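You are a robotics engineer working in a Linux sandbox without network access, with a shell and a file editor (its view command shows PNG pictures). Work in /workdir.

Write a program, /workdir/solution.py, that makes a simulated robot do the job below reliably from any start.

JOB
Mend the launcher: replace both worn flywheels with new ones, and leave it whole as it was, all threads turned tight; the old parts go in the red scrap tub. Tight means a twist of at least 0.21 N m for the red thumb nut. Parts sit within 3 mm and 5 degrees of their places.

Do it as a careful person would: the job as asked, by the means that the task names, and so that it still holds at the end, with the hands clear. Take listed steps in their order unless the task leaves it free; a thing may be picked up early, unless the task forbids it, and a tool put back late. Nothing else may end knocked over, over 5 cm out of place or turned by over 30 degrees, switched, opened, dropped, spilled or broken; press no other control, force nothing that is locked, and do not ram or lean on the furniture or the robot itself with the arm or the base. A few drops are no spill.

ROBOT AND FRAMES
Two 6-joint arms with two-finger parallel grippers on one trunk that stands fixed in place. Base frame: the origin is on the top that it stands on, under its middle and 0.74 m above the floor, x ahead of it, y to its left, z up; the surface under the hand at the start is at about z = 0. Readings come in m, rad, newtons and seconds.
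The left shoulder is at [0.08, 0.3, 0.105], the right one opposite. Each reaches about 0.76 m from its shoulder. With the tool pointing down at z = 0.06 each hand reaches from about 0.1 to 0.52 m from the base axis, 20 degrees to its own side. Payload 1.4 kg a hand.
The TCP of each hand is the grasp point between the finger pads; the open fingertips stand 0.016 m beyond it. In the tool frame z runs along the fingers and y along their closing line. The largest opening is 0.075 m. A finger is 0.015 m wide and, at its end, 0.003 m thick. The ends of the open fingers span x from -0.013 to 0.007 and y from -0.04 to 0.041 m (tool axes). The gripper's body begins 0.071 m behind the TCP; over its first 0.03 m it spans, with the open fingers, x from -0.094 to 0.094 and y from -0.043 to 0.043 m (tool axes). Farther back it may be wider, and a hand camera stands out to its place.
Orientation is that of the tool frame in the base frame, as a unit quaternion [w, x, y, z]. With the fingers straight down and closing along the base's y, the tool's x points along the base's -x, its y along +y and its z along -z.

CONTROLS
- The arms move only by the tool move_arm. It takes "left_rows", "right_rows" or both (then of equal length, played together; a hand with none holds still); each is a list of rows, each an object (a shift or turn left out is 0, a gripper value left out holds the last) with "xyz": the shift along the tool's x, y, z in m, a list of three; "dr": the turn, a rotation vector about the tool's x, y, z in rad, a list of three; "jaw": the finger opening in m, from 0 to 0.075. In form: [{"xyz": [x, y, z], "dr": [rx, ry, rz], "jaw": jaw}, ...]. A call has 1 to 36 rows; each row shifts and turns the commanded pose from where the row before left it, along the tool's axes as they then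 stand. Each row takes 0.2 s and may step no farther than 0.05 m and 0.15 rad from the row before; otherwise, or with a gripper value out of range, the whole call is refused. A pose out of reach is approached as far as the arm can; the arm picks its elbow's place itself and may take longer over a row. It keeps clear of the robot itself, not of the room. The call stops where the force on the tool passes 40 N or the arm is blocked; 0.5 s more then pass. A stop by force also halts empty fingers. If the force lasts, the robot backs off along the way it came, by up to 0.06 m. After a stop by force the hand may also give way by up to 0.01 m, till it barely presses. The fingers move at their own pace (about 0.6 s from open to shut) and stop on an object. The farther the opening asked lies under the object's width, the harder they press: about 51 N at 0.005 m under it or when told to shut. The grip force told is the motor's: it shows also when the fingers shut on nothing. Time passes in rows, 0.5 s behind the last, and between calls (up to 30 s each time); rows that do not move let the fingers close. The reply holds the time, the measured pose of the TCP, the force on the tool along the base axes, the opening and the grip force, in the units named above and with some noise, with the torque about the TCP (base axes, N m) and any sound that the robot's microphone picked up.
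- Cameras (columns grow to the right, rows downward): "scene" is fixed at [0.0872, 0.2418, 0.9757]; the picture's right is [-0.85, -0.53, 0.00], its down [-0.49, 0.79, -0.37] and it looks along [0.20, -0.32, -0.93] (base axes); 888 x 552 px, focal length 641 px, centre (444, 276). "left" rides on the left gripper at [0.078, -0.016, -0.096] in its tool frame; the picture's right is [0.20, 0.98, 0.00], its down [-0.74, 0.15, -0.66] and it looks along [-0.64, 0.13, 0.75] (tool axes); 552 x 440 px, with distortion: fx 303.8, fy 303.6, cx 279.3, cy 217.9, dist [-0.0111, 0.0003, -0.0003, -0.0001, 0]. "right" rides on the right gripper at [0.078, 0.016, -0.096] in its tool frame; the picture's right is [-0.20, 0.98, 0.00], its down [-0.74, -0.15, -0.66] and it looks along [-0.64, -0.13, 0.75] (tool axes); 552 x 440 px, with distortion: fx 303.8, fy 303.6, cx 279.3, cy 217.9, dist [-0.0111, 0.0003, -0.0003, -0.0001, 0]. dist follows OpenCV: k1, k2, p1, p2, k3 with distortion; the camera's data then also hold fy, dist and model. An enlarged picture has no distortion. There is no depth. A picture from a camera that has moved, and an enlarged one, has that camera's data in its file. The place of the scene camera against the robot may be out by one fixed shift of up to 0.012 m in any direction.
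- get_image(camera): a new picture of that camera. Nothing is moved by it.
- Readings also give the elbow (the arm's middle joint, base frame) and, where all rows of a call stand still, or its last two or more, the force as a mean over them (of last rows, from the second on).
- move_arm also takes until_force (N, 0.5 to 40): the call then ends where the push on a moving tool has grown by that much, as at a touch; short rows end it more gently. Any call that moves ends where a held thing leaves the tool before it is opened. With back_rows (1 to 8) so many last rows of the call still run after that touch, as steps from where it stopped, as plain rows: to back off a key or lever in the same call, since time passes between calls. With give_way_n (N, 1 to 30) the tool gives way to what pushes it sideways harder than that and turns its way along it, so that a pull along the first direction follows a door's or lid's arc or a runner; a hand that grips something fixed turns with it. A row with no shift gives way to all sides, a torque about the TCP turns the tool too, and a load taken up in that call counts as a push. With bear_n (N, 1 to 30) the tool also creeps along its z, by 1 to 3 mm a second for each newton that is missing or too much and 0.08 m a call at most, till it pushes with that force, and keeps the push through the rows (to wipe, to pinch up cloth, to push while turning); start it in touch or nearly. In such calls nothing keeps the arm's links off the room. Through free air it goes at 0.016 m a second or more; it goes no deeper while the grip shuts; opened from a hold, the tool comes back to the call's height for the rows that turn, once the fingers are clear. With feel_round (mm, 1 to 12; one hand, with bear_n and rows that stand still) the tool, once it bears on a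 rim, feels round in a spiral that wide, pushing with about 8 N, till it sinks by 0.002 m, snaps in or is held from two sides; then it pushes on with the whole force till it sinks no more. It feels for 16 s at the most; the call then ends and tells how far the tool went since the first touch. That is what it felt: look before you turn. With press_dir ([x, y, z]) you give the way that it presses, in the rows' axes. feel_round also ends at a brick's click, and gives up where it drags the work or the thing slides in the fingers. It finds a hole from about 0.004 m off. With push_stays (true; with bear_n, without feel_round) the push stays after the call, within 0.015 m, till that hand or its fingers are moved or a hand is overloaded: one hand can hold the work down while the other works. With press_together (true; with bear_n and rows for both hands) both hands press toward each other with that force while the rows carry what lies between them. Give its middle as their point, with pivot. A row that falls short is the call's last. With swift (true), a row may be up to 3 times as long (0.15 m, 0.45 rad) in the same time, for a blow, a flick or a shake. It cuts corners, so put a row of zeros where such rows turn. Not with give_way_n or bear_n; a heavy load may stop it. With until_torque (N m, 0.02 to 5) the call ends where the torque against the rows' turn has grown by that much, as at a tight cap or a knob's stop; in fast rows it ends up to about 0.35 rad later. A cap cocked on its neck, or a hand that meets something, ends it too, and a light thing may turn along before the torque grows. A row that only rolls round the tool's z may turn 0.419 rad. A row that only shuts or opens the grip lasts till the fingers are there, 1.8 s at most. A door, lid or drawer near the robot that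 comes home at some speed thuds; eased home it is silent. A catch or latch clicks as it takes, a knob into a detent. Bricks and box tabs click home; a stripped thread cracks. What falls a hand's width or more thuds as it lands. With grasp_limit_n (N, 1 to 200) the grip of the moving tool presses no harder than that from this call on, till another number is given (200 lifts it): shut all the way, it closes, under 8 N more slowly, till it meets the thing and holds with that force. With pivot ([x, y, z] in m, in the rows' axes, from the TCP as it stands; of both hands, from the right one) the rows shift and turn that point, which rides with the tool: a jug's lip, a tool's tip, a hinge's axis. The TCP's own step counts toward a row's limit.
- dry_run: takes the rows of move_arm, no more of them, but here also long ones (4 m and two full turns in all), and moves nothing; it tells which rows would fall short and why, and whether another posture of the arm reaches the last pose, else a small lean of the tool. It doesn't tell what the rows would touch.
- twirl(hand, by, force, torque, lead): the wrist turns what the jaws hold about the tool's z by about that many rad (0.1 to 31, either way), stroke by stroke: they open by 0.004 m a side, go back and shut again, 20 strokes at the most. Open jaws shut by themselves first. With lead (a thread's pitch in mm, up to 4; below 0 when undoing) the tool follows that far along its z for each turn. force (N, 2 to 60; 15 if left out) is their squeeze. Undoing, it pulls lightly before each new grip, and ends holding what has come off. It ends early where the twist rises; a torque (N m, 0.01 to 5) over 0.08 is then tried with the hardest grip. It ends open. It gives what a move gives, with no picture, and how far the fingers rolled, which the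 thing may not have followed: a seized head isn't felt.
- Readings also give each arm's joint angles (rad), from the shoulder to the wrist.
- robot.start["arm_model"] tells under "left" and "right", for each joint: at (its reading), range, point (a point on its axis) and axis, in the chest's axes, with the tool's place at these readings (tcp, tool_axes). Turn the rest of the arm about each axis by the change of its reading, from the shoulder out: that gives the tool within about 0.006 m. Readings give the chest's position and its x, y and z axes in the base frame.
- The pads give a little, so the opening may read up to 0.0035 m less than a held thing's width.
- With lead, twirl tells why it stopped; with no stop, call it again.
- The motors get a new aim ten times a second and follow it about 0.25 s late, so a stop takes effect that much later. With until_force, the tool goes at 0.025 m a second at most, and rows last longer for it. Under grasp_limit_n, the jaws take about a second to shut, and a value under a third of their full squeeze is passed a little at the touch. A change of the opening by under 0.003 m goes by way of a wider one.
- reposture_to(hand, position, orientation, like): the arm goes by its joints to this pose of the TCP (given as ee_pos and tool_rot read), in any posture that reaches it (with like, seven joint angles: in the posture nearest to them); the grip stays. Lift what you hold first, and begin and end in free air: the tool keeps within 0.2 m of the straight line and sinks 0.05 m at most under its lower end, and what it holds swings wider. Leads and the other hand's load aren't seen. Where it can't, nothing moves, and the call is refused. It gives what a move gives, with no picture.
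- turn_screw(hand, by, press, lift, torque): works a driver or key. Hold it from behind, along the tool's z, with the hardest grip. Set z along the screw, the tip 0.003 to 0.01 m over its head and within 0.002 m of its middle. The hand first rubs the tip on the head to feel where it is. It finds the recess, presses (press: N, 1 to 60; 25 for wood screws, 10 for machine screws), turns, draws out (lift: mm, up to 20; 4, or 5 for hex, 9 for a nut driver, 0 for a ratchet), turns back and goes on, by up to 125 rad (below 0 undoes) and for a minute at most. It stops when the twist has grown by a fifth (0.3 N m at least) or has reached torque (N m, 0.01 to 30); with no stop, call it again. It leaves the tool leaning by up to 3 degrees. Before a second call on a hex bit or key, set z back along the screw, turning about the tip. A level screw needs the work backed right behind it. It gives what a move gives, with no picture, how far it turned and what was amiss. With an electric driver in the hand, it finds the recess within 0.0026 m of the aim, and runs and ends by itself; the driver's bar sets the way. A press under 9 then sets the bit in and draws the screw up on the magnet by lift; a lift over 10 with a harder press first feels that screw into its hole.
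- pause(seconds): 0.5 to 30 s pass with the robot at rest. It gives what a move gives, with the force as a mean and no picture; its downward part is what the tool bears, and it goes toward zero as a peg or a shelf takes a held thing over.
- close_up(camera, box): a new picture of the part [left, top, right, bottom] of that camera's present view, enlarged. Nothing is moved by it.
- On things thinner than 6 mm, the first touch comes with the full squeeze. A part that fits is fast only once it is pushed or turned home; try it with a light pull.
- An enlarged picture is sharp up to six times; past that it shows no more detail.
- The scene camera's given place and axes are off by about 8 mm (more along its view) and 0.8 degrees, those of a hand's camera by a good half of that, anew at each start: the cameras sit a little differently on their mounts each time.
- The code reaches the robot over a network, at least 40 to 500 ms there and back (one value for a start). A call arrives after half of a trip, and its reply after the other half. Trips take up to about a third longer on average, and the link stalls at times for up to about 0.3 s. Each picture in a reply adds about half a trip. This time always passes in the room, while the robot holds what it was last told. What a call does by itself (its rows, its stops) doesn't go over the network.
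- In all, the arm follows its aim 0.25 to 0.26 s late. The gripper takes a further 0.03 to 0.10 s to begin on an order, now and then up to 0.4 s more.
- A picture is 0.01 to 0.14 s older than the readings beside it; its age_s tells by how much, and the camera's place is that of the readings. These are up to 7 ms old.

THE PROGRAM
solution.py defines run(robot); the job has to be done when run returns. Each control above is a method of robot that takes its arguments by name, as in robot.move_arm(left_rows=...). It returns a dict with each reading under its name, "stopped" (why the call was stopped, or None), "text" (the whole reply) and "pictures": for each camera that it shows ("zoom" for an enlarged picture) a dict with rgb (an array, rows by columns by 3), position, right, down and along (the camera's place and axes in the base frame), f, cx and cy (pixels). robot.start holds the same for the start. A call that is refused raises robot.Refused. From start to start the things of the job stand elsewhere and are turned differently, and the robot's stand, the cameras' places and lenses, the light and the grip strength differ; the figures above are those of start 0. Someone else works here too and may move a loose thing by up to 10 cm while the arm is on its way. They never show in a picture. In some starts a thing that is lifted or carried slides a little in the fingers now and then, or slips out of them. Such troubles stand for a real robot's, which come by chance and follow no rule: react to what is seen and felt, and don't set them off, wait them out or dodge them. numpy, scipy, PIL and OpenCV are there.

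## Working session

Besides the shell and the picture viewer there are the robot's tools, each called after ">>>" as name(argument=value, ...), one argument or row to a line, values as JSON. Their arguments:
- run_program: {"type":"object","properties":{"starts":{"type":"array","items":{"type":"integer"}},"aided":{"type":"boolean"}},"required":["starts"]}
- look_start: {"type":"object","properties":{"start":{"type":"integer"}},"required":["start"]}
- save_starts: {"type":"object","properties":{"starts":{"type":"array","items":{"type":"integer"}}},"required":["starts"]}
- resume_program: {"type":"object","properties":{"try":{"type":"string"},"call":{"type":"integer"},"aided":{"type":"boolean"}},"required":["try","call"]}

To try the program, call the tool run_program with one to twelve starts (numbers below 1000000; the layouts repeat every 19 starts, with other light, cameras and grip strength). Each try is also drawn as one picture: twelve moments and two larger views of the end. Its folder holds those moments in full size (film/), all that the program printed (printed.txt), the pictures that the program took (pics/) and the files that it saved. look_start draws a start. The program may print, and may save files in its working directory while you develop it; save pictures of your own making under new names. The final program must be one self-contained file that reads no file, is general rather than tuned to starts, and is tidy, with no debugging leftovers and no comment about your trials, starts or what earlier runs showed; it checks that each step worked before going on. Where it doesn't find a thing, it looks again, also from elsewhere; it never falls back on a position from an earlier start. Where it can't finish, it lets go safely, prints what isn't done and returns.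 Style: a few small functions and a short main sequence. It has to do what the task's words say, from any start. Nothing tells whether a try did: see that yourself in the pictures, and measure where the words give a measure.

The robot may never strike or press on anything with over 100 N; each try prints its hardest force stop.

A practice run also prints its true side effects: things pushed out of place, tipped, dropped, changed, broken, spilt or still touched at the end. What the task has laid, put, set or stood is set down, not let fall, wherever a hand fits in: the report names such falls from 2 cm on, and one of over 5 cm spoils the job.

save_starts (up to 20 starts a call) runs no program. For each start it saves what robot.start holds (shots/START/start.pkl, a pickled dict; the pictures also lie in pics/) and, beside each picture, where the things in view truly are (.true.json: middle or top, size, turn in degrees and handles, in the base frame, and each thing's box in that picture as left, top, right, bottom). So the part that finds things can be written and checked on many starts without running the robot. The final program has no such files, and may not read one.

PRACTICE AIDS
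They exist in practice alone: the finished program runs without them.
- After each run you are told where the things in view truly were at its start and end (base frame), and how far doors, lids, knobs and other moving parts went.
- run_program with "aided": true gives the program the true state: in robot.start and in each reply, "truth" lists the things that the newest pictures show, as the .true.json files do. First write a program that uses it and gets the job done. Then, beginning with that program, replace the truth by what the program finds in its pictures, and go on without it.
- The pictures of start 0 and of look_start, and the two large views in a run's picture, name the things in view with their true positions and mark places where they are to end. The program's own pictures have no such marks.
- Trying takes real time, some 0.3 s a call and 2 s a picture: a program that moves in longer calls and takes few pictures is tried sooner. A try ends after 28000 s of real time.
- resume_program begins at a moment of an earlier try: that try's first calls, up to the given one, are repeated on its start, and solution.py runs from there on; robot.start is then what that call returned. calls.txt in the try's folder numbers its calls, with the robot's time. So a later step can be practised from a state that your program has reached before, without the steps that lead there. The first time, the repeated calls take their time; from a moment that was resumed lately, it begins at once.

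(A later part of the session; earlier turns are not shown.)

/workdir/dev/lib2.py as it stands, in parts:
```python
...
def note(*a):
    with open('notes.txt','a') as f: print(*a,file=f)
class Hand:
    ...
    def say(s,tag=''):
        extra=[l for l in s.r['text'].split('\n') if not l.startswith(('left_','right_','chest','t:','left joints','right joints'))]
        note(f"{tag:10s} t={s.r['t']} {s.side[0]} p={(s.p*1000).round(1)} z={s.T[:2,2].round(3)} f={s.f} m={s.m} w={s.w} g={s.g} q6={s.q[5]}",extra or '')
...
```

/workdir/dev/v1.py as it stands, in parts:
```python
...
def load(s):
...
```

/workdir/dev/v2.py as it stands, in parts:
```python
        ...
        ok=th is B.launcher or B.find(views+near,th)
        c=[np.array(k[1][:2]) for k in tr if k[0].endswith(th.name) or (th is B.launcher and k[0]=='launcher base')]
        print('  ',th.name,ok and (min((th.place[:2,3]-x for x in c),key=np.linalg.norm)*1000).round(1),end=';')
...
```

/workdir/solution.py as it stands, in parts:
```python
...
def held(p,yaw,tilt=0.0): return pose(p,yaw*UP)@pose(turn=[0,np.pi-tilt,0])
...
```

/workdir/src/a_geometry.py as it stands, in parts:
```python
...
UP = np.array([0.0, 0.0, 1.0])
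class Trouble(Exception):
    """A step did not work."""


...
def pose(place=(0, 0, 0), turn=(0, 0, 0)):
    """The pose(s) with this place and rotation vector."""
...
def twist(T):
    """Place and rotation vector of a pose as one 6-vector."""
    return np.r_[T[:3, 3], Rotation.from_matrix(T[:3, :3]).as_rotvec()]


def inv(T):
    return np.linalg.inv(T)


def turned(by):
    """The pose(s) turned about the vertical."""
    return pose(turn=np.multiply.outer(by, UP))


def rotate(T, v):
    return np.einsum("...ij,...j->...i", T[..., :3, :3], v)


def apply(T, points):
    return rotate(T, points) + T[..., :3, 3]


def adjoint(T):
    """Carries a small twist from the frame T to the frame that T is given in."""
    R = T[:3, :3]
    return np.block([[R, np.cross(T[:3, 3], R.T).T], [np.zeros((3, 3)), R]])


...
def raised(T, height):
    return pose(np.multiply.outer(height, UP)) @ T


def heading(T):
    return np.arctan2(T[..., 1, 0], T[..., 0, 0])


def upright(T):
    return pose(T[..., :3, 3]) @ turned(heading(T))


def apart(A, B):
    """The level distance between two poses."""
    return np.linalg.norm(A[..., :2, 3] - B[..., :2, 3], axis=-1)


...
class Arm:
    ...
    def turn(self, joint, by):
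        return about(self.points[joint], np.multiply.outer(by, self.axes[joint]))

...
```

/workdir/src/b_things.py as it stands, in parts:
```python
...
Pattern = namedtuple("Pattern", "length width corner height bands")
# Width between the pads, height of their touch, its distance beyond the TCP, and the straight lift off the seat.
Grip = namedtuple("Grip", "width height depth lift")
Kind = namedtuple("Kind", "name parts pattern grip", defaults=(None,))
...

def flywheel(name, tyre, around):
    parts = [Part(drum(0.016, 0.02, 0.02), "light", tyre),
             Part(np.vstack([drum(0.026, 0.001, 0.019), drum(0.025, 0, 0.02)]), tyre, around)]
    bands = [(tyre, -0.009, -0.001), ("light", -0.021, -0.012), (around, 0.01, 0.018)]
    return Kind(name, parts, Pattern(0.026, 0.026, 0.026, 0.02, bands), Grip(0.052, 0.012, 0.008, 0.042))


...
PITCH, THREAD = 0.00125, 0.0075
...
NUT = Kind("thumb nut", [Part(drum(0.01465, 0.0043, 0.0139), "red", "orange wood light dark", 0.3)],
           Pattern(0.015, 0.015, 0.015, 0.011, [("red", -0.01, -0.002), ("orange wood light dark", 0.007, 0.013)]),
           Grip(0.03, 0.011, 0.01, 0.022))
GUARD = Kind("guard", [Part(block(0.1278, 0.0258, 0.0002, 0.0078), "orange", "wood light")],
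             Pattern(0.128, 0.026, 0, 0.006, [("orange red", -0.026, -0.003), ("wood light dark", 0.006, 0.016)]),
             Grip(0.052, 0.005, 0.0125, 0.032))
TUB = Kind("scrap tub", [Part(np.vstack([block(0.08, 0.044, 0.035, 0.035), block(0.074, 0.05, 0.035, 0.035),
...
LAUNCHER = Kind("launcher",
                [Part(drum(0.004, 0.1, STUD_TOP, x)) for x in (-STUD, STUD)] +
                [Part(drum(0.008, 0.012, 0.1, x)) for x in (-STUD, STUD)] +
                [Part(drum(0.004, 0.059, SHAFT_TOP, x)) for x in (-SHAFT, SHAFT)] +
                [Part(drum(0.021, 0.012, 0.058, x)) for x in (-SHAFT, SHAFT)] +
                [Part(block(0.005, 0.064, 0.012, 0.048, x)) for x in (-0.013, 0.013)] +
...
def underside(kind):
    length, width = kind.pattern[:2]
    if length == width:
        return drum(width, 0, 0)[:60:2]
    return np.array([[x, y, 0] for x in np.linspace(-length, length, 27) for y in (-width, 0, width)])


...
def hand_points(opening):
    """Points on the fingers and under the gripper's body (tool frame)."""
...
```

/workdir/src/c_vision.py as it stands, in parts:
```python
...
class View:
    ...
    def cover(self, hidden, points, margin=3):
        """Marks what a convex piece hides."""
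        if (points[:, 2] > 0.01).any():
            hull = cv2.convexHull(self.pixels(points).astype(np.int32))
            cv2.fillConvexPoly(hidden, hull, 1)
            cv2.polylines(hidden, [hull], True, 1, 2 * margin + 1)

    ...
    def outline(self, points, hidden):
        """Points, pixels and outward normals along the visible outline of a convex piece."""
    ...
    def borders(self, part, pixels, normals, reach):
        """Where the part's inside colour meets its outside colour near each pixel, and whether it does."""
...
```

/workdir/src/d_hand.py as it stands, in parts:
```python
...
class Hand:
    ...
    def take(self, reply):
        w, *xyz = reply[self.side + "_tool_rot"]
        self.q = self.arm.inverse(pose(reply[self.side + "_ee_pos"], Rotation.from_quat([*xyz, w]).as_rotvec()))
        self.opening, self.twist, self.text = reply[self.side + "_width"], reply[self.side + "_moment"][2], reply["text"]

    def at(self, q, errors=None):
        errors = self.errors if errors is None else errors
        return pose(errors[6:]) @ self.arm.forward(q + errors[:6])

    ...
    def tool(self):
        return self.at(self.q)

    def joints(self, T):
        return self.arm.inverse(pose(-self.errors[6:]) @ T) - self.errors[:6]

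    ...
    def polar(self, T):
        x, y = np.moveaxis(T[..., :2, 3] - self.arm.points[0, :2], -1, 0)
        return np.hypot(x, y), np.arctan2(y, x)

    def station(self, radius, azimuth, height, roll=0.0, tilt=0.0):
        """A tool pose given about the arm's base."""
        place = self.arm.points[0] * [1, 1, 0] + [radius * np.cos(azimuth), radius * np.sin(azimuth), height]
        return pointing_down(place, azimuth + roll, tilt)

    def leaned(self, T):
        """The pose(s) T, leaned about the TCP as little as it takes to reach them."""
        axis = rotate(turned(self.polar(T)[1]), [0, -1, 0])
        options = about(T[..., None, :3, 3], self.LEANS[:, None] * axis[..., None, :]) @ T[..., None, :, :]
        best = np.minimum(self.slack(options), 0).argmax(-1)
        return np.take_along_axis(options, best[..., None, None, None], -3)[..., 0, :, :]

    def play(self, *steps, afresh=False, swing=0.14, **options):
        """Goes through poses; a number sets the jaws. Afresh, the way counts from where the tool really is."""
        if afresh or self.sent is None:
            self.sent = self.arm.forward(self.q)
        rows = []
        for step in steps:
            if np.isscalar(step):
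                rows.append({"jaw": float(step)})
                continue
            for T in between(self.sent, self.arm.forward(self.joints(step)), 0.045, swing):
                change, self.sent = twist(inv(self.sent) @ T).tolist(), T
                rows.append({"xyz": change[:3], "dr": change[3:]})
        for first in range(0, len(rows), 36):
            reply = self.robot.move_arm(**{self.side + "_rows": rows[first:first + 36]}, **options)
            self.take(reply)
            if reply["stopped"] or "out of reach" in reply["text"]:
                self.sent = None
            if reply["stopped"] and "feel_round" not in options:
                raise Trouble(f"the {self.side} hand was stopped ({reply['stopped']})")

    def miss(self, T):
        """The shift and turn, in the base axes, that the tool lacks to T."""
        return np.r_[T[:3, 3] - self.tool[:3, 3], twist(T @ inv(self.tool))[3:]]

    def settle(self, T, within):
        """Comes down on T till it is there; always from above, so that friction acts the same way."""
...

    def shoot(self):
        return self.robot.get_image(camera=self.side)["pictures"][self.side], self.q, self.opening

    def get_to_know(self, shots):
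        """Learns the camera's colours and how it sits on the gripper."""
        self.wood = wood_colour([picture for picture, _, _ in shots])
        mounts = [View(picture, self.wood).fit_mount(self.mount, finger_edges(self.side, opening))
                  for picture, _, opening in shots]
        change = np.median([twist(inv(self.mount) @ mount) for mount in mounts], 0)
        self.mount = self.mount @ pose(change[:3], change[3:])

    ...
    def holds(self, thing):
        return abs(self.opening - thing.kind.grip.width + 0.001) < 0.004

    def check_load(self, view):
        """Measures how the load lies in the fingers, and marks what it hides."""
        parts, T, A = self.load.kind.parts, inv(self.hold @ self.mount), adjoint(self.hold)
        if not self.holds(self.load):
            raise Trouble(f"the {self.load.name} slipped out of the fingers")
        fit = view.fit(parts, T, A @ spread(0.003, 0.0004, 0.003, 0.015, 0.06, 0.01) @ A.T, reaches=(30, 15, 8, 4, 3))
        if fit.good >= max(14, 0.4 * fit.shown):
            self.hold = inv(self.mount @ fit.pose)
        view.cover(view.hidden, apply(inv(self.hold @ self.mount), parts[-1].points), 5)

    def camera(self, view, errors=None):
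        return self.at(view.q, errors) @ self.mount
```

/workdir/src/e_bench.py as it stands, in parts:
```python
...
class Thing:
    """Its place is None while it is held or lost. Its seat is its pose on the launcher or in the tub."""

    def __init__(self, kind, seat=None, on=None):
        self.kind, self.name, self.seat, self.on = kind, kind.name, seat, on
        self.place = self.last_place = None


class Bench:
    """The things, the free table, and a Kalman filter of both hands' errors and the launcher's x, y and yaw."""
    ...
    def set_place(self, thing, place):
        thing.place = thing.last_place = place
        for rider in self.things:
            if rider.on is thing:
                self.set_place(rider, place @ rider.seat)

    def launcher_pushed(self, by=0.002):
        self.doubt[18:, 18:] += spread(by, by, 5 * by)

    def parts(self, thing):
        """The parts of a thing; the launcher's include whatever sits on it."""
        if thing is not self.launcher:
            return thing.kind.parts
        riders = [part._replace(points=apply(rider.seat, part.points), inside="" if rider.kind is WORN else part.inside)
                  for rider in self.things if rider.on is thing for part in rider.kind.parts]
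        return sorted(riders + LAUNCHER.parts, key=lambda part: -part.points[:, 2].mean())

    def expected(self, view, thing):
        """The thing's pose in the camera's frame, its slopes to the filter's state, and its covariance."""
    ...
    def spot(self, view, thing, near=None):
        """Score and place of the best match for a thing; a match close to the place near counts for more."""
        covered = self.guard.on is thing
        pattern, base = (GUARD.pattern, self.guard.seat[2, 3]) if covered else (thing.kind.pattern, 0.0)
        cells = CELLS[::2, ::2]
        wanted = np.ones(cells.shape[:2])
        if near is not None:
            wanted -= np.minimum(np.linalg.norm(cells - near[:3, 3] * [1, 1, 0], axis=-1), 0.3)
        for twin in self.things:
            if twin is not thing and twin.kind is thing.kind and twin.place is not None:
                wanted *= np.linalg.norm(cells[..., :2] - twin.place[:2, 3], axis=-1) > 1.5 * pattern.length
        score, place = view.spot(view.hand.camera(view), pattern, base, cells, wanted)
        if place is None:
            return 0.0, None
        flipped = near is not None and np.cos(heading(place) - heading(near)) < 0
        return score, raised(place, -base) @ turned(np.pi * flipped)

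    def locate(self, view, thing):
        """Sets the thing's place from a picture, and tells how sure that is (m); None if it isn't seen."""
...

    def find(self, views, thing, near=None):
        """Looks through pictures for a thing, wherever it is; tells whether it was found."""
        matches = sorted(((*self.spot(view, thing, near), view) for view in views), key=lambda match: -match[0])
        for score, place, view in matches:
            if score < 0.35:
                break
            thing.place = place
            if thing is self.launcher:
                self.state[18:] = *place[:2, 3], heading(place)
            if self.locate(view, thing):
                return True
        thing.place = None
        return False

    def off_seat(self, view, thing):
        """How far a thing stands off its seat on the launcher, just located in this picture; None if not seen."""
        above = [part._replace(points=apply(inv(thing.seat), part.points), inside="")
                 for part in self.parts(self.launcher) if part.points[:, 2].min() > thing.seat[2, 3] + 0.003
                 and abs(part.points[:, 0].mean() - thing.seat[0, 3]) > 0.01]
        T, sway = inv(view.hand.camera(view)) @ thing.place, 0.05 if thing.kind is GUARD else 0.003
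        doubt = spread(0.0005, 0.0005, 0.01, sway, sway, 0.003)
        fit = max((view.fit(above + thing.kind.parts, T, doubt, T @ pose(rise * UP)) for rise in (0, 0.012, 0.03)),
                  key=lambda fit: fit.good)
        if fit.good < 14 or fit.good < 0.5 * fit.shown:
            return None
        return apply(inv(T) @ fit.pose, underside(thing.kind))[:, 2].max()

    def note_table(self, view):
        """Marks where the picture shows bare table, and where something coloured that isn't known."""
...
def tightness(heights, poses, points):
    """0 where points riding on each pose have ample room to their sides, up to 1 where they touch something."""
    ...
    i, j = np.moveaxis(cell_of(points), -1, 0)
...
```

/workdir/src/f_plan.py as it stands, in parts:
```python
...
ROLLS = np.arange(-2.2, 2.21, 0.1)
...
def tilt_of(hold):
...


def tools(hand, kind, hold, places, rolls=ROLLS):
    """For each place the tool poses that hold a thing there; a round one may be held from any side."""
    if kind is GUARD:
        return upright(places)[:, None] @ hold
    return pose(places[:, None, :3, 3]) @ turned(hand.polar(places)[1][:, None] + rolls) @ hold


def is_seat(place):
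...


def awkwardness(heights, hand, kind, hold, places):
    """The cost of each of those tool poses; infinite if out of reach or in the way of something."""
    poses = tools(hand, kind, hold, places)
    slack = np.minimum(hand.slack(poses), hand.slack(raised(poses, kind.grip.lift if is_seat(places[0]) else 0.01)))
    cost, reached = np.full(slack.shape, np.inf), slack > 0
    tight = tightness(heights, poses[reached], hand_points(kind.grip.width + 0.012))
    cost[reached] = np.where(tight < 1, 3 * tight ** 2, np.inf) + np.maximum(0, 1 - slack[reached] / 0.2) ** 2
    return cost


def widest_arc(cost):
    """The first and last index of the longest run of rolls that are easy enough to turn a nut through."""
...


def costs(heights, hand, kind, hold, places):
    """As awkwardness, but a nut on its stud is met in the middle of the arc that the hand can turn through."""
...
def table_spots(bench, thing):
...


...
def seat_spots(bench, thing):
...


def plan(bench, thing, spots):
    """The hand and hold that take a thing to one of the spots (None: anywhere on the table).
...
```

```bash
cd /workdir && python3 - <<'E'
p='/workdir/src/e_bench.py';s=open(p).read()
s=s.replace('''    """Its place is None while it is held or lost. Its seat is its pose on the launcher or in the tub."""''','''    """Its place is where it was last known, None while it is held. Its seat is its pose on the launcher or tub."""''')
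s=s.replace('''        self.place = self.last_place = None
''','''        self.place, self.lost = None, False
''')
s=s.replace('''        thing.place = thing.last_place = place
''','''        thing.place, thing.lost = place, False
''')
s=s.replace('''twin.kind is thing.kind and twin.place is not None:''','''twin.kind is thing.kind and twin.place is not None and not twin.lost:''')
s=s.replace('''    def find(self, views, thing, near=None):
        """Looks through pictures for a thing, wherever it is; tells whether it was found."""
        matches = sorted(((*self.spot(view, thing, near), view) for view in views), key=lambda match: -match[0])
''','''    def find(self, views, thing):
        """Looks through pictures for a thing, wherever it is; tells whether it was found."""
        near = thing.place
        matches = sorted(((*self.spot(view, thing, near), view) for view in views), key=lambda match: -match[0])
''')
s=s.replace('''        thing.place = None
        return False
''','''        thing.place = near
        return False
''')
open(p,'w').write(s)
p='/workdir/src/b_things.py';s=open(p).read()
s=s.replace('''# Width between the pads, height of their touch, its distance beyond the TCP, and the straight lift off the seat.
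Grip = namedtuple("Grip", "width height depth lift")''','''# Width between the pads, height of their touch, its distance beyond the TCP, and the way from the pin's top to the seat.
Grip = namedtuple("Grip", "width height depth entry")''')
s=s.replace('0.008, 0.042)','0.008, 0.034)').replace('0.01, 0.022)','0.01, 0.016)').replace('0.0125, 0.032)','0.0125, 0.024)')
open(p,'w').write(s)
p='/workdir/src/f_plan.py';s=open(p).read()
s=s.replace('''    slack = np.minimum(hand.slack(poses), hand.slack(raised(poses, kind.grip.lift if is_seat(places[0]) else 0.01)))
''','''    lift = kind.grip.entry + 0.01 if is_seat(places[0]) else 0.03
    slack = np.minimum(hand.slack(poses), hand.slack(raised(poses, lift)))
''')
s=s.replace('''    if kind is GUARD:
        return upright(places)[:, None] @ hold
    return pose(places[:, None, :3, 3]) @ turned(hand.polar(places)[1][:, None] + rolls) @ hold
''','''    if kind is GUARD:
        return upright(places)[..., None, :, :] @ hold
    return pose(places[..., None, :3, 3]) @ turned(np.add.outer(hand.polar(places)[1], rolls)) @ hold
''')
open(p,'w').write(s)
E
cat > src/g_moves.py <<'E'


# ---------------------------------------------------------------- moving about and looking

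SAFE_HEIGHT = 0.19
OPEN = 0.075
# Radius, azimuth and roll about an arm's base, counted outward.
SURVEY = [(0.2, 0.6, 1.2), (0.2, 0.6, 0.5), (0.2, 0.6, -0.2), (0.2, 0.1, 0), (0.2, -0.6, 0.9),
          (0.25, -0.8, 0), (0.3, -0.8, -0.9), (0.2, -0.6, -1.2), (0.2, 0, -1.2)]
# Shifts of the hand, backward, sideways and up, for another look at the same thing.
VIEWPOINTS = [(0, 0, 0), (-0.03, 0, 0.03), (0, 0.07, 0.02), (0, -0.07, 0.02), (0.05, 0, 0.05)]


def crossing(hand, goal, height):
    """The level part of a way to the goal: nearly straight, but clear of the arm's base."""
    ends = np.array([hand.tool, goal])
    ends = hand.leaned(raised(ends, np.maximum(0, height - ends[:, 2, 3])))
    (q0, q1), ((r0, r1), (a0, a1)) = hand.joints(ends), hand.polar(ends)
    share = np.linspace(0, 1, 2 + int(max(abs(q1 - q0)) / 0.11))
    way = hand.at(q0 + share[:, None] * (q1 - q0))
    radius, azimuth = hand.polar(way)
    straight = (r0 + share * (r1 - r0)) * np.cos((a1 - a0) / 2) / np.cos((a1 - a0) * (share - 0.5))
    way[:, :2, 3] += (np.maximum(straight, min(r0, r1, 0.22)) - radius)[:, None] * np.c_[np.cos(azimuth), np.sin(azimuth)]
    way[:, 2, 3] = np.interp(share, (0, 1), ends[:, 2, 3])
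    return hand.leaned(way)


def column(hand, T, height):
    """The way straight up from T to a height."""
    rises = np.linspace(0, height - T[2, 3], 1 + int(abs(height - T[2, 3]) / 0.03 + 0.9))
    return hand.leaned(raised(T, rises))


def travel(bench, hand, goal):
    """Goes up, across on the lowest clear level, and down to the goal, leaning where it must."""
    points, heights = hand_points(hand.opening), bench.heights()
    if hand.load:
        points = np.vstack([points, apply(inv(hand.hold), underside(hand.load.kind))])
    levels = (SAFE_HEIGHT,) if bench.launcher.place is None else (0.07, 0.11, 0.15, 0.17, 0.19, 0.21, 0.23)
    ways = [crossing(hand, goal, height) for height in levels]
    way = min(ways, key=lambda way: tightness(heights, raised(way, -0.025), points).max() + way[:, 2, 3].mean())
    hand.play(*column(hand, hand.tool, way[0, 2, 3])[1:], *way[1:], *column(hand, goal, way[-1, 2, 3])[-2::-1],
              afresh=True)


def come_down(bench, hand, T, within):
    if apart(hand.tool, T) > 0.015:
        travel(bench, hand, raised(T, 0.025))
    hand.settle(T, within)


def park(bench, hand):
    aside = hand.station(0.2, 0.9 * hand.outward, SAFE_HEIGHT)
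    if apart(hand.tool, aside) > 0.04:
        travel(bench, hand, aside)


def survey(bench, farther):
    """Takes pictures of the whole table with each hand in turn."""
    views = []
    for hand in bench.hands:
        park(bench, hand)
    for hand in bench.hands:
        shots = []
        hand.play(OPEN)
        for radius, azimuth, roll in SURVEY:
            travel(bench, hand, hand.station(radius + farther, (azimuth + 4 * farther) * hand.outward,
                                             SAFE_HEIGHT, roll * hand.outward))
            shots.append(hand.shoot())
        if hand.wood is None:
            hand.get_to_know(shots)
        views += [hand.view(shot) for shot in shots]
        park(bench, hand)
    return views


def search(bench, thing, views=()):
    """Finds a thing in the pictures at hand, else in new ones; gives the pictures that showed it."""
    for farther in (0.0, 0.05, -0.04):
        views = views or survey(bench, farther)
        if bench.find(views, thing):
            return views
        views = ()
    raise GiveUp(f"the {thing.name} is not to be found")


def calibrate(bench, hand):
    """Looks at the launcher with the wrist at several rolls, which shows the errors of the hand's readings."""
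    radius, azimuth = min(hand.polar(nut.place) for nut in bench.nuts)
    for back, height, roll in ((0.04, 0.19, -0.9), (0.0, 0.17, 0.0), (0.02, 0.175, 0.9)):
        travel(bench, hand, hand.station(min(radius, 0.42) - back, azimuth, height, roll * hand.outward))
        bench.locate(hand.view(), bench.launcher)
    park(bench, hand)


def look(bench, hand, target, near):
    """Locates the target from the pose near, else from round about, and checks the load; gives the view."""
    found = None
    for shift in VIEWPOINTS:
        travel(bench, hand, pose(rotate(turned(heading(near)), shift)) @ near)
        view = hand.view()
        if hand.load:
            hand.check_load(view)
        doubt = bench.locate(view, target) if target else 0.0
        bench.note_table(view)
        if doubt is not None:
            found = view
            if doubt < (0.0012 if target is bench.launcher else 0.004):
                break
    if found is None:
        target.lost = True
        raise Trouble(f"the {target.name} is not where it was")
    return found
E
cat > src/h_handling.py <<'E'


# ---------------------------------------------------------------- taking and putting

TIGHT = 0.28  # N m read beyond the wrist's friction; leaves room for the reading's error


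def nut_arc(bench, hand, nut, hold):
    """The lowest and highest roll through which the hand can turn a nut on its stud."""
    cost = awkwardness(bench.heights(nut), hand, NUT, hold, seat_spots(bench, nut))[0]
    low, high = ROLLS[list(widest_arc(cost))]
    if high - low < 0.4:
        raise Trouble("there is no room to turn the thumb nut")
    return low, high


def stroke(hand, nut, hold, rolls, turns, jaw, squeeze):
    """Sets the jaws, then rolls about the stud, at the height of a nut that is so many turns off its seat."""
    steps = int(abs(rolls[1] - rolls[0]) * (1 + 4 * tilt_of(hold)) / 0.42) + 2
    way = tools(hand, NUT, hold, nut.place, np.linspace(*rolls, steps))
    way = raised(way, np.clip(PITCH * np.linspace(*turns, steps), 0, THREAD))
    hand.play(jaw, *way[1:], swing=0.44, swift=True, grasp_limit_n=squeeze)
    if jaw == 0 and not hand.holds(nut):
        raise Trouble("the thumb nut is not between the fingers")


def unscrew(bench, hand, nut, hold, roll, turns):
    """Turns a nut off its thread, stroke by stroke, and ends holding it."""
    low, high = nut_arc(bench, hand, nut, hold)
    while turns < 10:
        before, turns = turns, turns + (high - roll) / (2 * np.pi)
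        stroke(hand, nut, hold, (roll, high), (before, turns), 0, 30)
        if PITCH * turns > THREAD + 0.0003:
            top = raised(tools(hand, NUT, hold, nut.place, [high])[0], THREAD)
            height = hand.tool[2, 3]
            hand.play(raised(top, 0.007))
            if hand.tool[2, 3] - height > 0.0035:
                return raised(top, -THREAD)
            hand.play(top)
        stroke(hand, nut, hold, (high, low), (turns, turns), 0.042, 30)
        roll = low
    raise Trouble("the thumb nut does not come off")


def screw(bench, hand, nut, hold, roll):
    """Runs a nut down its stud and turns it tight; the light grip slips before the thread can strip."""
    low, high = nut_arc(bench, hand, nut, hold)
    grip, turns, squeeze, friction, twist_now = hand.hold, THREAD / PITCH, 20, [], 0
    hand.load, nut.on = None, bench.launcher
    bench.set_place(nut, bench.launcher.place @ nut.seat)
    hand.play(raised(tools(hand, NUT, grip, nut.place, [roll])[0], THREAD - 0.002))
    while turns > -4 and squeeze < 40:
        before, turns = turns, turns - (roll - low) / (2 * np.pi)
        stroke(hand, nut, grip, (roll, low), (before - 1, turns - 1), 0, squeeze)
        if turns > 0.5:
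            friction.append(hand.twist)
        else:
            twist_before, twist_now = twist_now, hand.steady_twist() - np.median(friction)
            if twist_now > TIGHT:
                return
            squeeze += 3 * (min(twist_before, twist_now) > 0.12)
        grip, roll = hold, min(high, low + max(1.2, 2 * np.pi * turns))
        stroke(hand, nut, grip, (low, roll), (turns - 1, turns - 1), 0.042, squeeze)
    raise Trouble("the thumb nut does not get tight")


def pick(bench, hand, thing, hold):
    """Takes a thing from the table or off the launcher."""
    kind, seated = thing.kind, thing.on is bench.launcher
    choice = costs(bench.heights(thing), hand, kind, hold, thing.place[None]).argmin()
    planned = tools(hand, kind, hold, thing.place)[choice]
    hand.play(OPEN)
    view = look(bench, hand, bench.launcher if seated else thing, raised(planned, 0.05))
    grip = tools(hand, kind, hold, thing.place)[choice]
    if apart(planned, grip) > 0.012 or abs(twist(inv(planned) @ grip)[5]) > 0.1:
        raise Trouble(f"the {thing.name} has moved")
    rise = max(0, bench.off_seat(view, thing) or 0) if seated else 0
    rise *= rise > 0.002
    hand.play(kind.grip.width + 0.018)
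    come_down(bench, hand, raised(grip, rise + 0.022), 0.003)
    hand.settle(raised(grip, rise), 0.0008)
    if seated:
        bench.launcher_pushed()
    if seated and kind is NUT:
        grip = unscrew(bench, hand, thing, hold, ROLLS[choice], rise / PITCH)
    else:
        hand.play(0, grasp_limit_n=200)
        if not hand.holds(thing):
            raise Trouble(f"the fingers missed the {thing.name}")
    hand.load, hand.hold, thing.place, thing.on = thing, hold @ raised(pose(), 0), None, None
    clear = raised(grip, kind.grip.entry + 0.01 if seated else 0.03)
    hand.play(clear)
    if not hand.holds(thing) or hand.miss(clear)[2] > 0.008:
        raise Trouble(f"the {thing.name} did not come along")


def aim(bench, hand, spots, landmark, height):
    """Takes the load over the best spot and looks from there; gives the choice of roll and the tool's final pose."""
    thing = hand.load
    cost = costs(bench.heights(), hand, thing.kind, hand.hold, spots) + 2 * apart(spots, hand.tool)[:, None]
    if not len(spots) or cost.min() == np.inf:
        raise Trouble(f"the {thing.name} cannot be put down as it is held")
    best, choice = np.unravel_index(cost.argmin(), cost.shape)
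    spot, before = spots[best], landmark and landmark.place
    planned = tools(hand, thing.kind, hand.hold, spot)[choice]
    look(bench, hand, landmark, raised(planned, height))
    if landmark:
        spot = landmark.place @ inv(before) @ spot
    elif tightness(bench.heights(), spot, underside(thing.kind)) > 0.6:
        raise Trouble(f"something lies where the {thing.name} was to go")
    goal = tools(hand, thing.kind, hand.hold, spot)[choice]
    if apart(planned, goal) > 0.02 or hand.slack(goal) < -0.04:
        raise Trouble(f"the place for the {thing.name} has shifted")
    return choice, goal


def let_go(bench, hand, goal, on=None):
    """Opens the fingers where the load stands, and lifts them clear."""
    thing, hand.load = hand.load, None
    thing.on = on
    bench.set_place(thing, on.place @ thing.seat if on is bench.launcher else upright(goal @ inv(hand.hold)))
    hand.play(goal, thing.kind.grip.width + 0.009)
    hand.play(*column(hand, goal, goal[2, 3] + 0.04)[1:], OPEN)


def set_down(bench, hand, spots, landmark=None):
    """Sets the load down on the table or in the tub, and sees that it lies there."""
    thing = hand.load
    _, goal = aim(bench, hand, spots, landmark, 0.06)
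    come_down(bench, hand, raised(goal, 0.04 if landmark else 0.015), 0.0015)
    hand.play(raised(goal, 0.008))
    hand.play(raised(goal, -0.003), afresh=True)
    if hand.miss(goal)[2] < -0.005:
        raise Trouble(f"something is under the {thing.name}")
    let_go(bench, hand, goal)
    look(bench, hand, thing, raised(goal, 0.06))


def slide_on(bench, hand):
    """Gets the load started on its shaft or studs; gives the choice of roll and the tool's pose at the seat."""
    thing, entry = hand.load, hand.load.kind.grip.entry
    for attempt in range(4):
        choice, goal = aim(bench, hand, seat_spots(bench, thing), bench.launcher, entry + 0.02)
        come_down(bench, hand, raised(goal, entry + 0.003), 0.0004)
        bench.launcher_pushed()
        hand.play(raised(goal, entry - 0.007))
        if hand.miss(goal)[2] < 0.003 - entry and attempt > 0 and thing.kind is not GUARD:
            hand.feel_for_hole()
            goal = pose(-hand.miss(goal)[:3] * [1, 1, 0]) @ goal
        if hand.miss(goal)[2] > 0.003 - entry:
            return choice, goal
        hand.play(raised(goal, entry + 0.01))
    raise Trouble(f"the {thing.name} does not go on")


def mount(bench, hand, hold):
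    """Puts the load home on the launcher, and sees that it sits there."""
    thing = hand.load
    choice, goal = slide_on(bench, hand)
    if thing.kind is NUT:
        screw(bench, hand, thing, hold, ROLLS[choice])
        hand.play(0.05)
        hand.play(*column(hand, hand.tool, hand.tool[2, 3] + 0.04)[1:], OPEN, afresh=True)
    else:
        hand.play(raised(goal, 0.008))
        for push in (0.003,) if thing.kind is GUARD else (0.007, 0.013, 0.02):
            hand.play(raised(goal, -push))
            if "snap" in hand.text:
                break
        let_go(bench, hand, goal, bench.launcher)
    off = bench.off_seat(look(bench, hand, bench.launcher, raised(goal, 0.05)), thing)
    if off is None or off > 0.0025:
        raise Trouble(f"the {thing.name} does not sit right")
E
cat > src/i_job.py <<'E'


# ---------------------------------------------------------------- the job

def in_tub(bench, thing):
    return (abs(apply(inv(bench.tub.place), thing.place[:3, 3])[:2]) < (0.06, 0.03)).all()


def make_safe(bench, hand):
    """After a trouble: sets down what the hand still holds, and gets the fingers clear."""
    thing = hand.load
    if thing and hand.holds(thing):
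        for _ in range(3):
            try:
                return set_down(bench, hand, table_spots(bench, thing))
            except Trouble:
                if not (hand.load and hand.holds(thing)):
                    break
        else:
            raise GiveUp(f"the {thing.name} cannot be set down")
    if hand.load:
        hand.load, below = None, upright(hand.tool @ inv(hand.hold))
        bench.set_place(thing, raised(below, -below[2, 3]))
    hand.play(min(OPEN, hand.opening + 0.012))
    hand.play(*column(hand, hand.tool, min(SAFE_HEIGHT, hand.tool[2, 3] + 0.05)), afresh=True)


def move(bench, thing, goal):
    """Takes a thing to the table (None), the tub or the launcher, starting over after each trouble."""
    for _ in range(8):
        for wanted in (bench.launcher, bench.tub, thing):
            if wanted.lost:
                search(bench, wanted)
        hand = None
        try:
            spots = goal and (tub_spots if goal is bench.tub else seat_spots)(bench, thing)
            hand, hold, stops = plan(bench, thing, spots)
            park(bench, bench.hands[hand is bench.hands[0]])
            pick(bench, hand, thing, hold)
            if goal is None or stops is not None:
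                set_down(bench, hand, table_spots(bench, thing) if stops is None else stops)
            elif goal is bench.tub:
                set_down(bench, hand, spots, bench.tub)
            else:
                return mount(bench, hand, hold)
        except Trouble as trouble:
            print(f"Trying again: {trouble}.")
            if hand:
                make_safe(bench, hand)
            else:
                thing.lost = thing.on is None
            continue
        if goal is None:
            return
        if goal is bench.tub and in_tub(bench, thing):
            thing.on, thing.seat = bench.tub, inv(bench.tub.place) @ thing.place
            return
    raise GiveUp(f"the {thing.name} could not be put in its place")


def get_bearings(bench):
    """Finds the launcher, calibrates both hands on it, then finds the rest and the free table."""
    views = search(bench, bench.launcher)
    for view in views:
        bench.locate(view, bench.launcher)
        bench.note_table(view)
    for hand in bench.hands:
        calibrate(bench, hand)
    for thing in (bench.tub, *bench.new):
        search(bench, thing, views)
    bench.bare[:] = False
    for view in views:
        bench.note_table(view)
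    bench.new.sort(key=lambda wheel: wheel.place[1, 3])
    for wheel, old in zip(bench.new, sorted(bench.worn, key=lambda wheel: wheel.place[1, 3])):
        wheel.seat = old.seat


def run(robot):
    bench = Bench(robot)
    get_bearings(bench)
    for thing in (*bench.nuts, bench.guard):
        move(bench, thing, None)
    for wheel in bench.worn:
        move(bench, wheel, bench.tub)
    for thing in (*bench.new, bench.guard, *bench.nuts):
        move(bench, thing, bench.launcher)
    for hand in bench.hands:
        park(bench, hand)
E
python3 - <<'E'
p='/workdir/src/a_geometry.py';s=open(p).read()
s=s.replace('''    """A step did not work."""
''','''    """A step did not work, and may be tried again."""


class GiveUp(Exception):
    """The job cannot be finished."""
''')
open(p,'w').write(s)
p='/workdir/src/d_hand.py';s=open(p).read()
s=s.replace('''            if reply["stopped"] and "feel_round" not in options:''','''            if reply["stopped"]:''')
s=s.replace('''    def shoot(self):''','''    def feel_for_hole(self):
        down = rotate(inv(self.tool), -UP).tolist()
        self.take(self.robot.move_arm(**{self.side + "_rows": [{}, {}]}, bear_n=6, feel_round=6, press_dir=down))
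        self.sent = None

    def steady_twist(self):
        twists = [self.twist]
        for _ in range(2):
            self.take(self.robot.pause(seconds=0.5))
            twists.append(self.twist)
        return np.mean(twists)

    def shoot(self):''')
open(p,'w').write(s)
E
cat > dev/debug.py <<'E'


# ======== dev logging
import pickle as _pk, time as _time, functools as _ft
np.set_printoptions(precision=2, suppress=True, linewidth=220)
_S = dict(t=0, n=0, truth=None, calls=0, bench=None, t0=_time.time())
def note(*a):
    with open('notes.txt', 'a') as f: print(f"[{_S['calls']} {_S['t']:.0f}]", *a, file=f)
class _Robot:
    def __init__(s, r): s._r = r; s.start = r.start; s.Refused = r.Refused
    def __getattr__(s, k):
        f = getattr(s._r, k)
        def g(*a, **kw):
            r = f(*a, **kw); _S['calls'] += 1; _S['t'] = r.get('t', _S['t']); _S['truth'] = r.get('truth', _S['truth']); _S['last'] = r
            extra = [l for l in r['text'].split('\n') if not l.startswith(('left_', 'right_', 'chest', 't:', 'left joints', 'right joints'))]
            if k != 'get_image' and (extra or r['stopped']): note('      reply', r['stopped'], ' | '.join(extra)[:260])
            return r
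        return g
def _truth(*names):
    return ' '.join(f"<{t['name'][:5]} {np.array(t.get('centre', t.get('top'))) * 1000} {t['yaw']} {t.get('tilt')}>" for t in _S['truth'] or [] if any(n in t['name'] for n in names))
def _draw(view, T, parts, tag):
    im = view.image.astype(np.uint8); hidden = view.hidden.copy()
    for p in parts:
        e, u, n = view.outline(apply(T, p.points), hidden); view.cover(hidden, apply(T, p.points)); ok = np.zeros(len(u), bool)
        if p.inside and len(u):
            w, ok = view.borders(p, u, n, 3); ok &= np.linalg.norm(w - u, axis=1) < 1.2
        for a, o in zip(u, ok): cv2.circle(im, tuple(np.rint(a * 16).astype(int).tolist()), 10, ((0, 255, 255) if o else (255, 255, 0)) if p.inside else (0, 0, 255), -1, cv2.LINE_AA, 4)
    cv2.imwrite(f"fit_{getattr(view, 'call', 0):04d}_{tag}.jpg", im[:340, :, ::-1])
def _wrap(owner, name, after=None, before=None):
    f = getattr(owner, name) if owner else globals()[name]
    @_ft.wraps(f)
    def g(*a, **k):
        pre = before(*a, **k) if before else None
        r = f(*a, **k)
        if after: after(r, pre, *a, **k)
        return r
    setattr(owner, name, g) if owner else globals().__setitem__(name, g)
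def _mm(T): return T[:3, 3] * 1000
def _fit(r, pre, view, *a, **k): _S['fits'] = _S.get('fits', []) + [f'{r.good}/{r.shown}']
_wrap(View, 'fit', _fit)
def _fits():
    f = _S.get('fits', []); _S['fits'] = []; return ','.join(f)
def _view(r, pre, hand, shot=None):
    r.call = _S['calls'] if shot is None else shot[0].get('call', 0)
_wrap(Hand, 'view', _view)
def _shoot(r, pre, hand):
    r[0]['call'] = _S['calls']
    with open('shots.pkl', 'ab') as f: _pk.dump(dict(call=_S['calls'], side=hand.side, shot=r, errors=hand.errors.copy(), mount=hand.mount, wood=hand.wood, hold=hand.hold, load=hand.load and hand.load.name, truth=_S['truth']), f)
_wrap(Hand, 'shoot', _shoot)
def _loc(r, pre, bench, view, thing):
    fits = _fits()
    if r is None and view.call != _S['calls']: return
    P = inv(view.hand.camera(view)) @ thing.place; e = adjoint(view.hand.mount @ pre) @ twist(inv(pre) @ P)
    d = _mm(thing.place) - _mm(view.hand.camera(view) @ pre)
    note(f"    locate {thing.name} {view.hand.side[0]}{view.call} {fits} sd={r and round(r * 1000, 1)} at {_mm(thing.place)} yaw {np.degrees(heading(thing.place)):.1f} d={d}" + (f" e={e[:3] * 1000} {np.degrees(e[3:])}" if thing.kind is LAUNCHER else ''))
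    _draw(view, P, bench.parts(thing), thing.name.split()[0] + ('' if r else '_no'))
_wrap(Bench, 'locate', _loc, lambda bench, view, thing: (_fits(), bench.expected(view, thing)[0])[1])
def _cl(r, pre, hand, view):
    old, hidden = pre; d = twist(inv(old) @ hand.hold); c = _mm(inv(hand.hold)) - _mm(inv(old))
    note(f"    load {hand.load.name} {_fits()} shift {c} turn {np.degrees(-d[3:])}")
    keep, view.hidden = view.hidden, hidden; _draw(view, inv(hand.hold @ hand.mount), hand.load.kind.parts, 'held'); view.hidden = keep
_wrap(Hand, 'check_load', _cl, lambda hand, view: (_fits(), (hand.hold, view.hidden.copy()))[1])
_wrap(Bench, 'off_seat', lambda r, pre, b, v, t: note(f"    off_seat {t.name} {_fits()} {r and round(r * 1000, 1)}"))
def _play(r, pre, hand, *steps, **k):
    P = [s for s in steps if not np.isscalar(s)]; m = hand.miss(P[-1]) if P else np.zeros(6); L = _S['last']
    note(f"      {hand.side[0]} {len(steps)} at {_mm(hand.tool).round(1)} miss {(m[:3] * 1000).round(1)} {np.degrees(m[3:]).round(1)} f {np.array(L[hand.side + '_contact_force'])} m {hand.twist} w {hand.opening * 1000:.1f} g {L[hand.side + '_grip_force']}")
_wrap(Hand, 'play', _play)
_wrap(Hand, 'steady_twist', lambda r, pre, h: note('    twist', round(r, 3)))
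_wrap(Hand, 'feel_for_hole', lambda r, pre, h: note('    FEEL', _mm(h.tool)))
_wrap(None, 'plan', lambda r, pre, b, t, s: note(f"  plan {t.name} at {_mm(t.place)} {r[0].side} tilt {tilt_of(r[1]):.1f} relay {r[2] is not None}"))
for _n in ('pick', 'set_down', 'mount', 'slide_on', 'unscrew', 'screw', 'calibrate', 'survey', 'make_safe', 'let_go'):
    _wrap(None, _n, (lambda n: lambda r, pre, *a, **k: note(f"  {n} done", _truth('nut', 'guard', 'flywheel', 'launcher b')))(_n), (lambda n: lambda *a, **k: note(f"  {n}"))(_n))
def _dump(bench, thing, goal):
    note(f"MOVE {thing.name} -> {goal and goal.name}  real {_time.time() - _S['t0']:.0f}")
    st = dict(state=bench.state, doubt=bench.doubt, bare=bench.bare, hands=[(h.mount, h.wood) for h in bench.hands], calls=_S['calls'],
              things=[(t.place, t.seat, t.lost, t.on and bench.things.index(t.on)) for t in bench.things], new=[bench.things.index(t) for t in bench.new])
    _pk.dump(st, open(f"state_{_S['n']:02d}.pkl", 'wb')); _S['n'] += 1
_wrap(None, 'move', None, _dump)
def print(*a, _p=print, **k):
    if 'file' not in k: note('!!', *a)
    _p(*a, **k)
_run = run
def run(robot):
    import traceback
    try: _run(_Robot(robot))
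    except Exception:
        note(traceback.format_exc()); print(traceback.format_exc()[-500:])
    note('END real', round(_time.time() - _S['t0']))
E
cat > dev/build.sh <<'E'
#!/bin/bash
cd /workdir
if [ "$1" = final ]; then cat src/*.py > solution.py; else cat src/*.py dev/debug.py $1 > solution.py; fi
python3 -m pyflakes solution.py 2>/dev/null; python3 -c "import ast;ast.parse(open('solution.py').read())"; wc -l solution.py
E
chmod +x dev/build.sh; dev/build.sh
```

```text
1326 solution.py
```

>>> run_program(
  starts=[0,1],
  aided=true,
)

```text
start 0: the program ran to its end; ended at 971 s after 577 calls; force stops 0; side effects: none; picture: runs/019_start0/film.png
truly, at the start (base frame, m): launcher base middle [0.213, 0.09, 0.062], turned -98.0 degrees; wheel guard middle [0.213, 0.09, 0.104], turned -98.0 degrees; new flywheel middle [0.403, -0.105, 0.01], turned -115.0 degrees; new flywheel middle [0.414, 0.004, 0.01], turned -38.0 degrees; red thumb nut middle [0.228, 0.199, 0.115], turned -98.0 degrees; red thumb nut middle [0.198, -0.019, 0.115], turned -98.0 degrees; worn flywheel middle [0.22, 0.14, 0.069], turned -98.0 degrees; worn flywheel middle [0.206, 0.039, 0.069], turned -98.0 degrees; red scrap tub top [0.332, -0.245, 0.004], turned -90.0 degrees; scrap tub middle [0.332, -0.245, 0.018], turned -90.0 degrees; drum gear middle [0.422, -0.405, 0.018], turned -79.0 degrees; double gear middle [0.337, -0.415, 0.01], turned -73.0 degrees; steel axle middle [0.252, -0.42, 0.035], turned -90.0 degrees; double gear middle [0.412, -0.495, 0.01], turned -56.0 degrees; crank pinion middle [0.332, -0.5, 0.028], turned -90.0 degrees; axle block middle [0.252, -0.465, 0.011], turned -90.0 degrees
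truly, at the end (base frame, m): launcher base middle [0.213, 0.09, 0.062], turned -97.0 degrees; wheel guard middle [0.344, -0.026, 0.004], turned -120.0 degrees; new flywheel middle [0.206, 0.039, 0.069], turned 89.0 degrees; red thumb nut middle [0.219, 0.3, 0.007], turned -49.0 degrees; red thumb nut middle [0.194, -0.129, 0.007], turned -120.0 degrees; worn flywheel middle [0.366, -0.244, 0.014], turned -152.0 degrees; worn flywheel middle [0.299, -0.246, 0.014], turned -164.0 degrees; red scrap tub top [0.332, -0.245, 0.004], turned -90.0 degrees; steel axle middle [0.252, -0.45, 0.035], turned -90.0 degrees; steel axle middle [0.252, -0.48, 0.035], turned -90.0 degrees; steel axle middle [0.252, -0.42, 0.035], turned -90.0 degrees; steel axle middle [0.252, -0.51, 0.035], turned -90.0 degrees; axle block middle [0.252, -0.465, 0.011], turned -90.0 degrees; crank pinion middle [0.332, -0.5, 0.028], turned -90.0 degrees; scrap tub middle [0.332, -0.245, 0.018], turned -90.0 degrees; double gear middle [0.337, -0.415, 0.01], turned -73.0 degrees
Trying again: the worn flywheel is not where it was.
Trying again: the new flywheel did not come along.
Trying again: the guard did not come along.
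Trying again: the guard did not come along.
Trying again: the guard did not come along.
Trying again: the guard did not come along.
Trying again: the guard did not come along.
Trying again: the guard did not come along.
Trying again: the guard did not come along.
Trying again: the guard did not come along.
Traceback (most recent call last):
  File "solution.py", line 1323, in run
    try: _run(_Robot(robot))
         ~~~~^^^^^^^^^^^^^^^
  File "solution.py", line 1236, in run
    move(bench, thing, bench.launcher)
    ~~~~^^^^^^^^^^^^^^^^^^^^^^^^^^^^^^
  File "solution.py", line 1272, in g
    r = f(*a, **k)
  File "solution.py", line 1207, in move
    raise GiveUp(f"the {thing.name} could not be put in its place")
<run_path>.GiveUp: the guard could not be put in its place

start 1: the program ran to its end; ended at 593 s after 262 calls; force stops 0; side effects: bl worn1 is still touched; picture: runs/019_start1/film.png
truly, at the start (base frame, m): launcher base middle [0.406, 0.108, 0.062], turned -98.0 degrees; wheel guard middle [0.406, 0.108, 0.104], turned -98.0 degrees; new flywheel middle [0.276, 0.355, 0.01], turned 54.0 degrees; new flywheel middle [0.379, 0.312, 0.01], turned 33.0 degrees; red thumb nut middle [0.422, 0.217, 0.115], turned -98.0 degrees; red thumb nut middle [0.39, -0.001, 0.115], turned -98.0 degrees; worn flywheel middle [0.413, 0.158, 0.069], turned -98.0 degrees; worn flywheel middle [0.398, 0.058, 0.069], turned -98.0 degrees; red scrap tub top [0.332, -0.145, 0.004], turned -90.0 degrees; drum gear middle [0.422, -0.305, 0.018], turned -79.0 degrees; double gear middle [0.337, -0.315, 0.01], turned -73.0 degrees; double gear middle [0.412, -0.395, 0.01], turned -56.0 degrees; crank pinion middle [0.332, -0.4, 0.028], turned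 -90.0 degrees; scrap tub middle [0.332, -0.145, 0.018], turned -90.0 degrees; bearing bridge middle [0.402, -0.6, 0.016], turned -90.0 degrees; bridge rest middle [0.402, -0.6, 0.006], turned -90.0 degrees
truly, at the end (base frame, m): launcher base middle [0.402, 0.109, 0.062], turned -97.0 degrees; wheel guard middle [0.217, 0.132, 0.004], turned 90.0 degrees; new flywheel middle [0.276, 0.355, 0.01], turned 54.0 degrees; new flywheel middle [0.379, 0.312, 0.01], turned 33.0 degrees; red thumb nut middle [0.289, 0.229, 0.007], turned -64.0 degrees; red thumb nut middle [0.292, 0.025, 0.007], turned -60.0 degrees; worn flywheel middle [0.196, -0.141, 0.011], turned -145.0 degrees; scrap tub middle [0.332, -0.145, 0.018], turned -90.0 degrees; steel axle middle [0.252, -0.41, 0.035], turned -90.0 degrees; steel axle middle [0.252, -0.38, 0.035], turned -90.0 degrees; steel axle middle [0.252, -0.32, 0.035], turned -90.0 degrees; steel axle middle [0.252, -0.35, 0.035], turned -90.0 degrees; axle block middle [0.252, -0.365, 0.011], turned -90.0 degrees; double gear middle [0.337, -0.315, 0.01], turned -73.0 degrees; crank pinion middle [0.332, -0.4, 0.028], turned -90.0 degrees; drum gear middle [0.422, -0.305, 0.018], turned -79.0 degrees
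Trying again: the left hand was stopped (stopped in row 8 (left hand): the held thing left the tool; the commanded pose is now the measured one).
Trying again: the thumb nut is not between the fingers.
Trying again: the left hand does not get to its place.
    ~~~~^^^^^^^^^^^^^^^
  File "solution.py", line 1234, in run
    move(bench, wheel, bench.tub)
    ~~~~^^^^^^^^^^^^^^^^^^^^^^^^^
  File "solution.py", line 1272, in g
    r = f(*a, **k)
  File "solution.py", line 1198, in move
    make_safe(bench, hand)
    ~~~~~~~~~^^^^^^^^^^^^^
  File "solution.py", line 1272, in g
    r = f(*a, **k)
  File "solution.py", line 1169, in make_safe
    raise GiveUp(f"the {thing.name} cannot be set down")
<run_path>.GiveUp: the worn flywheel cannot be set down
```

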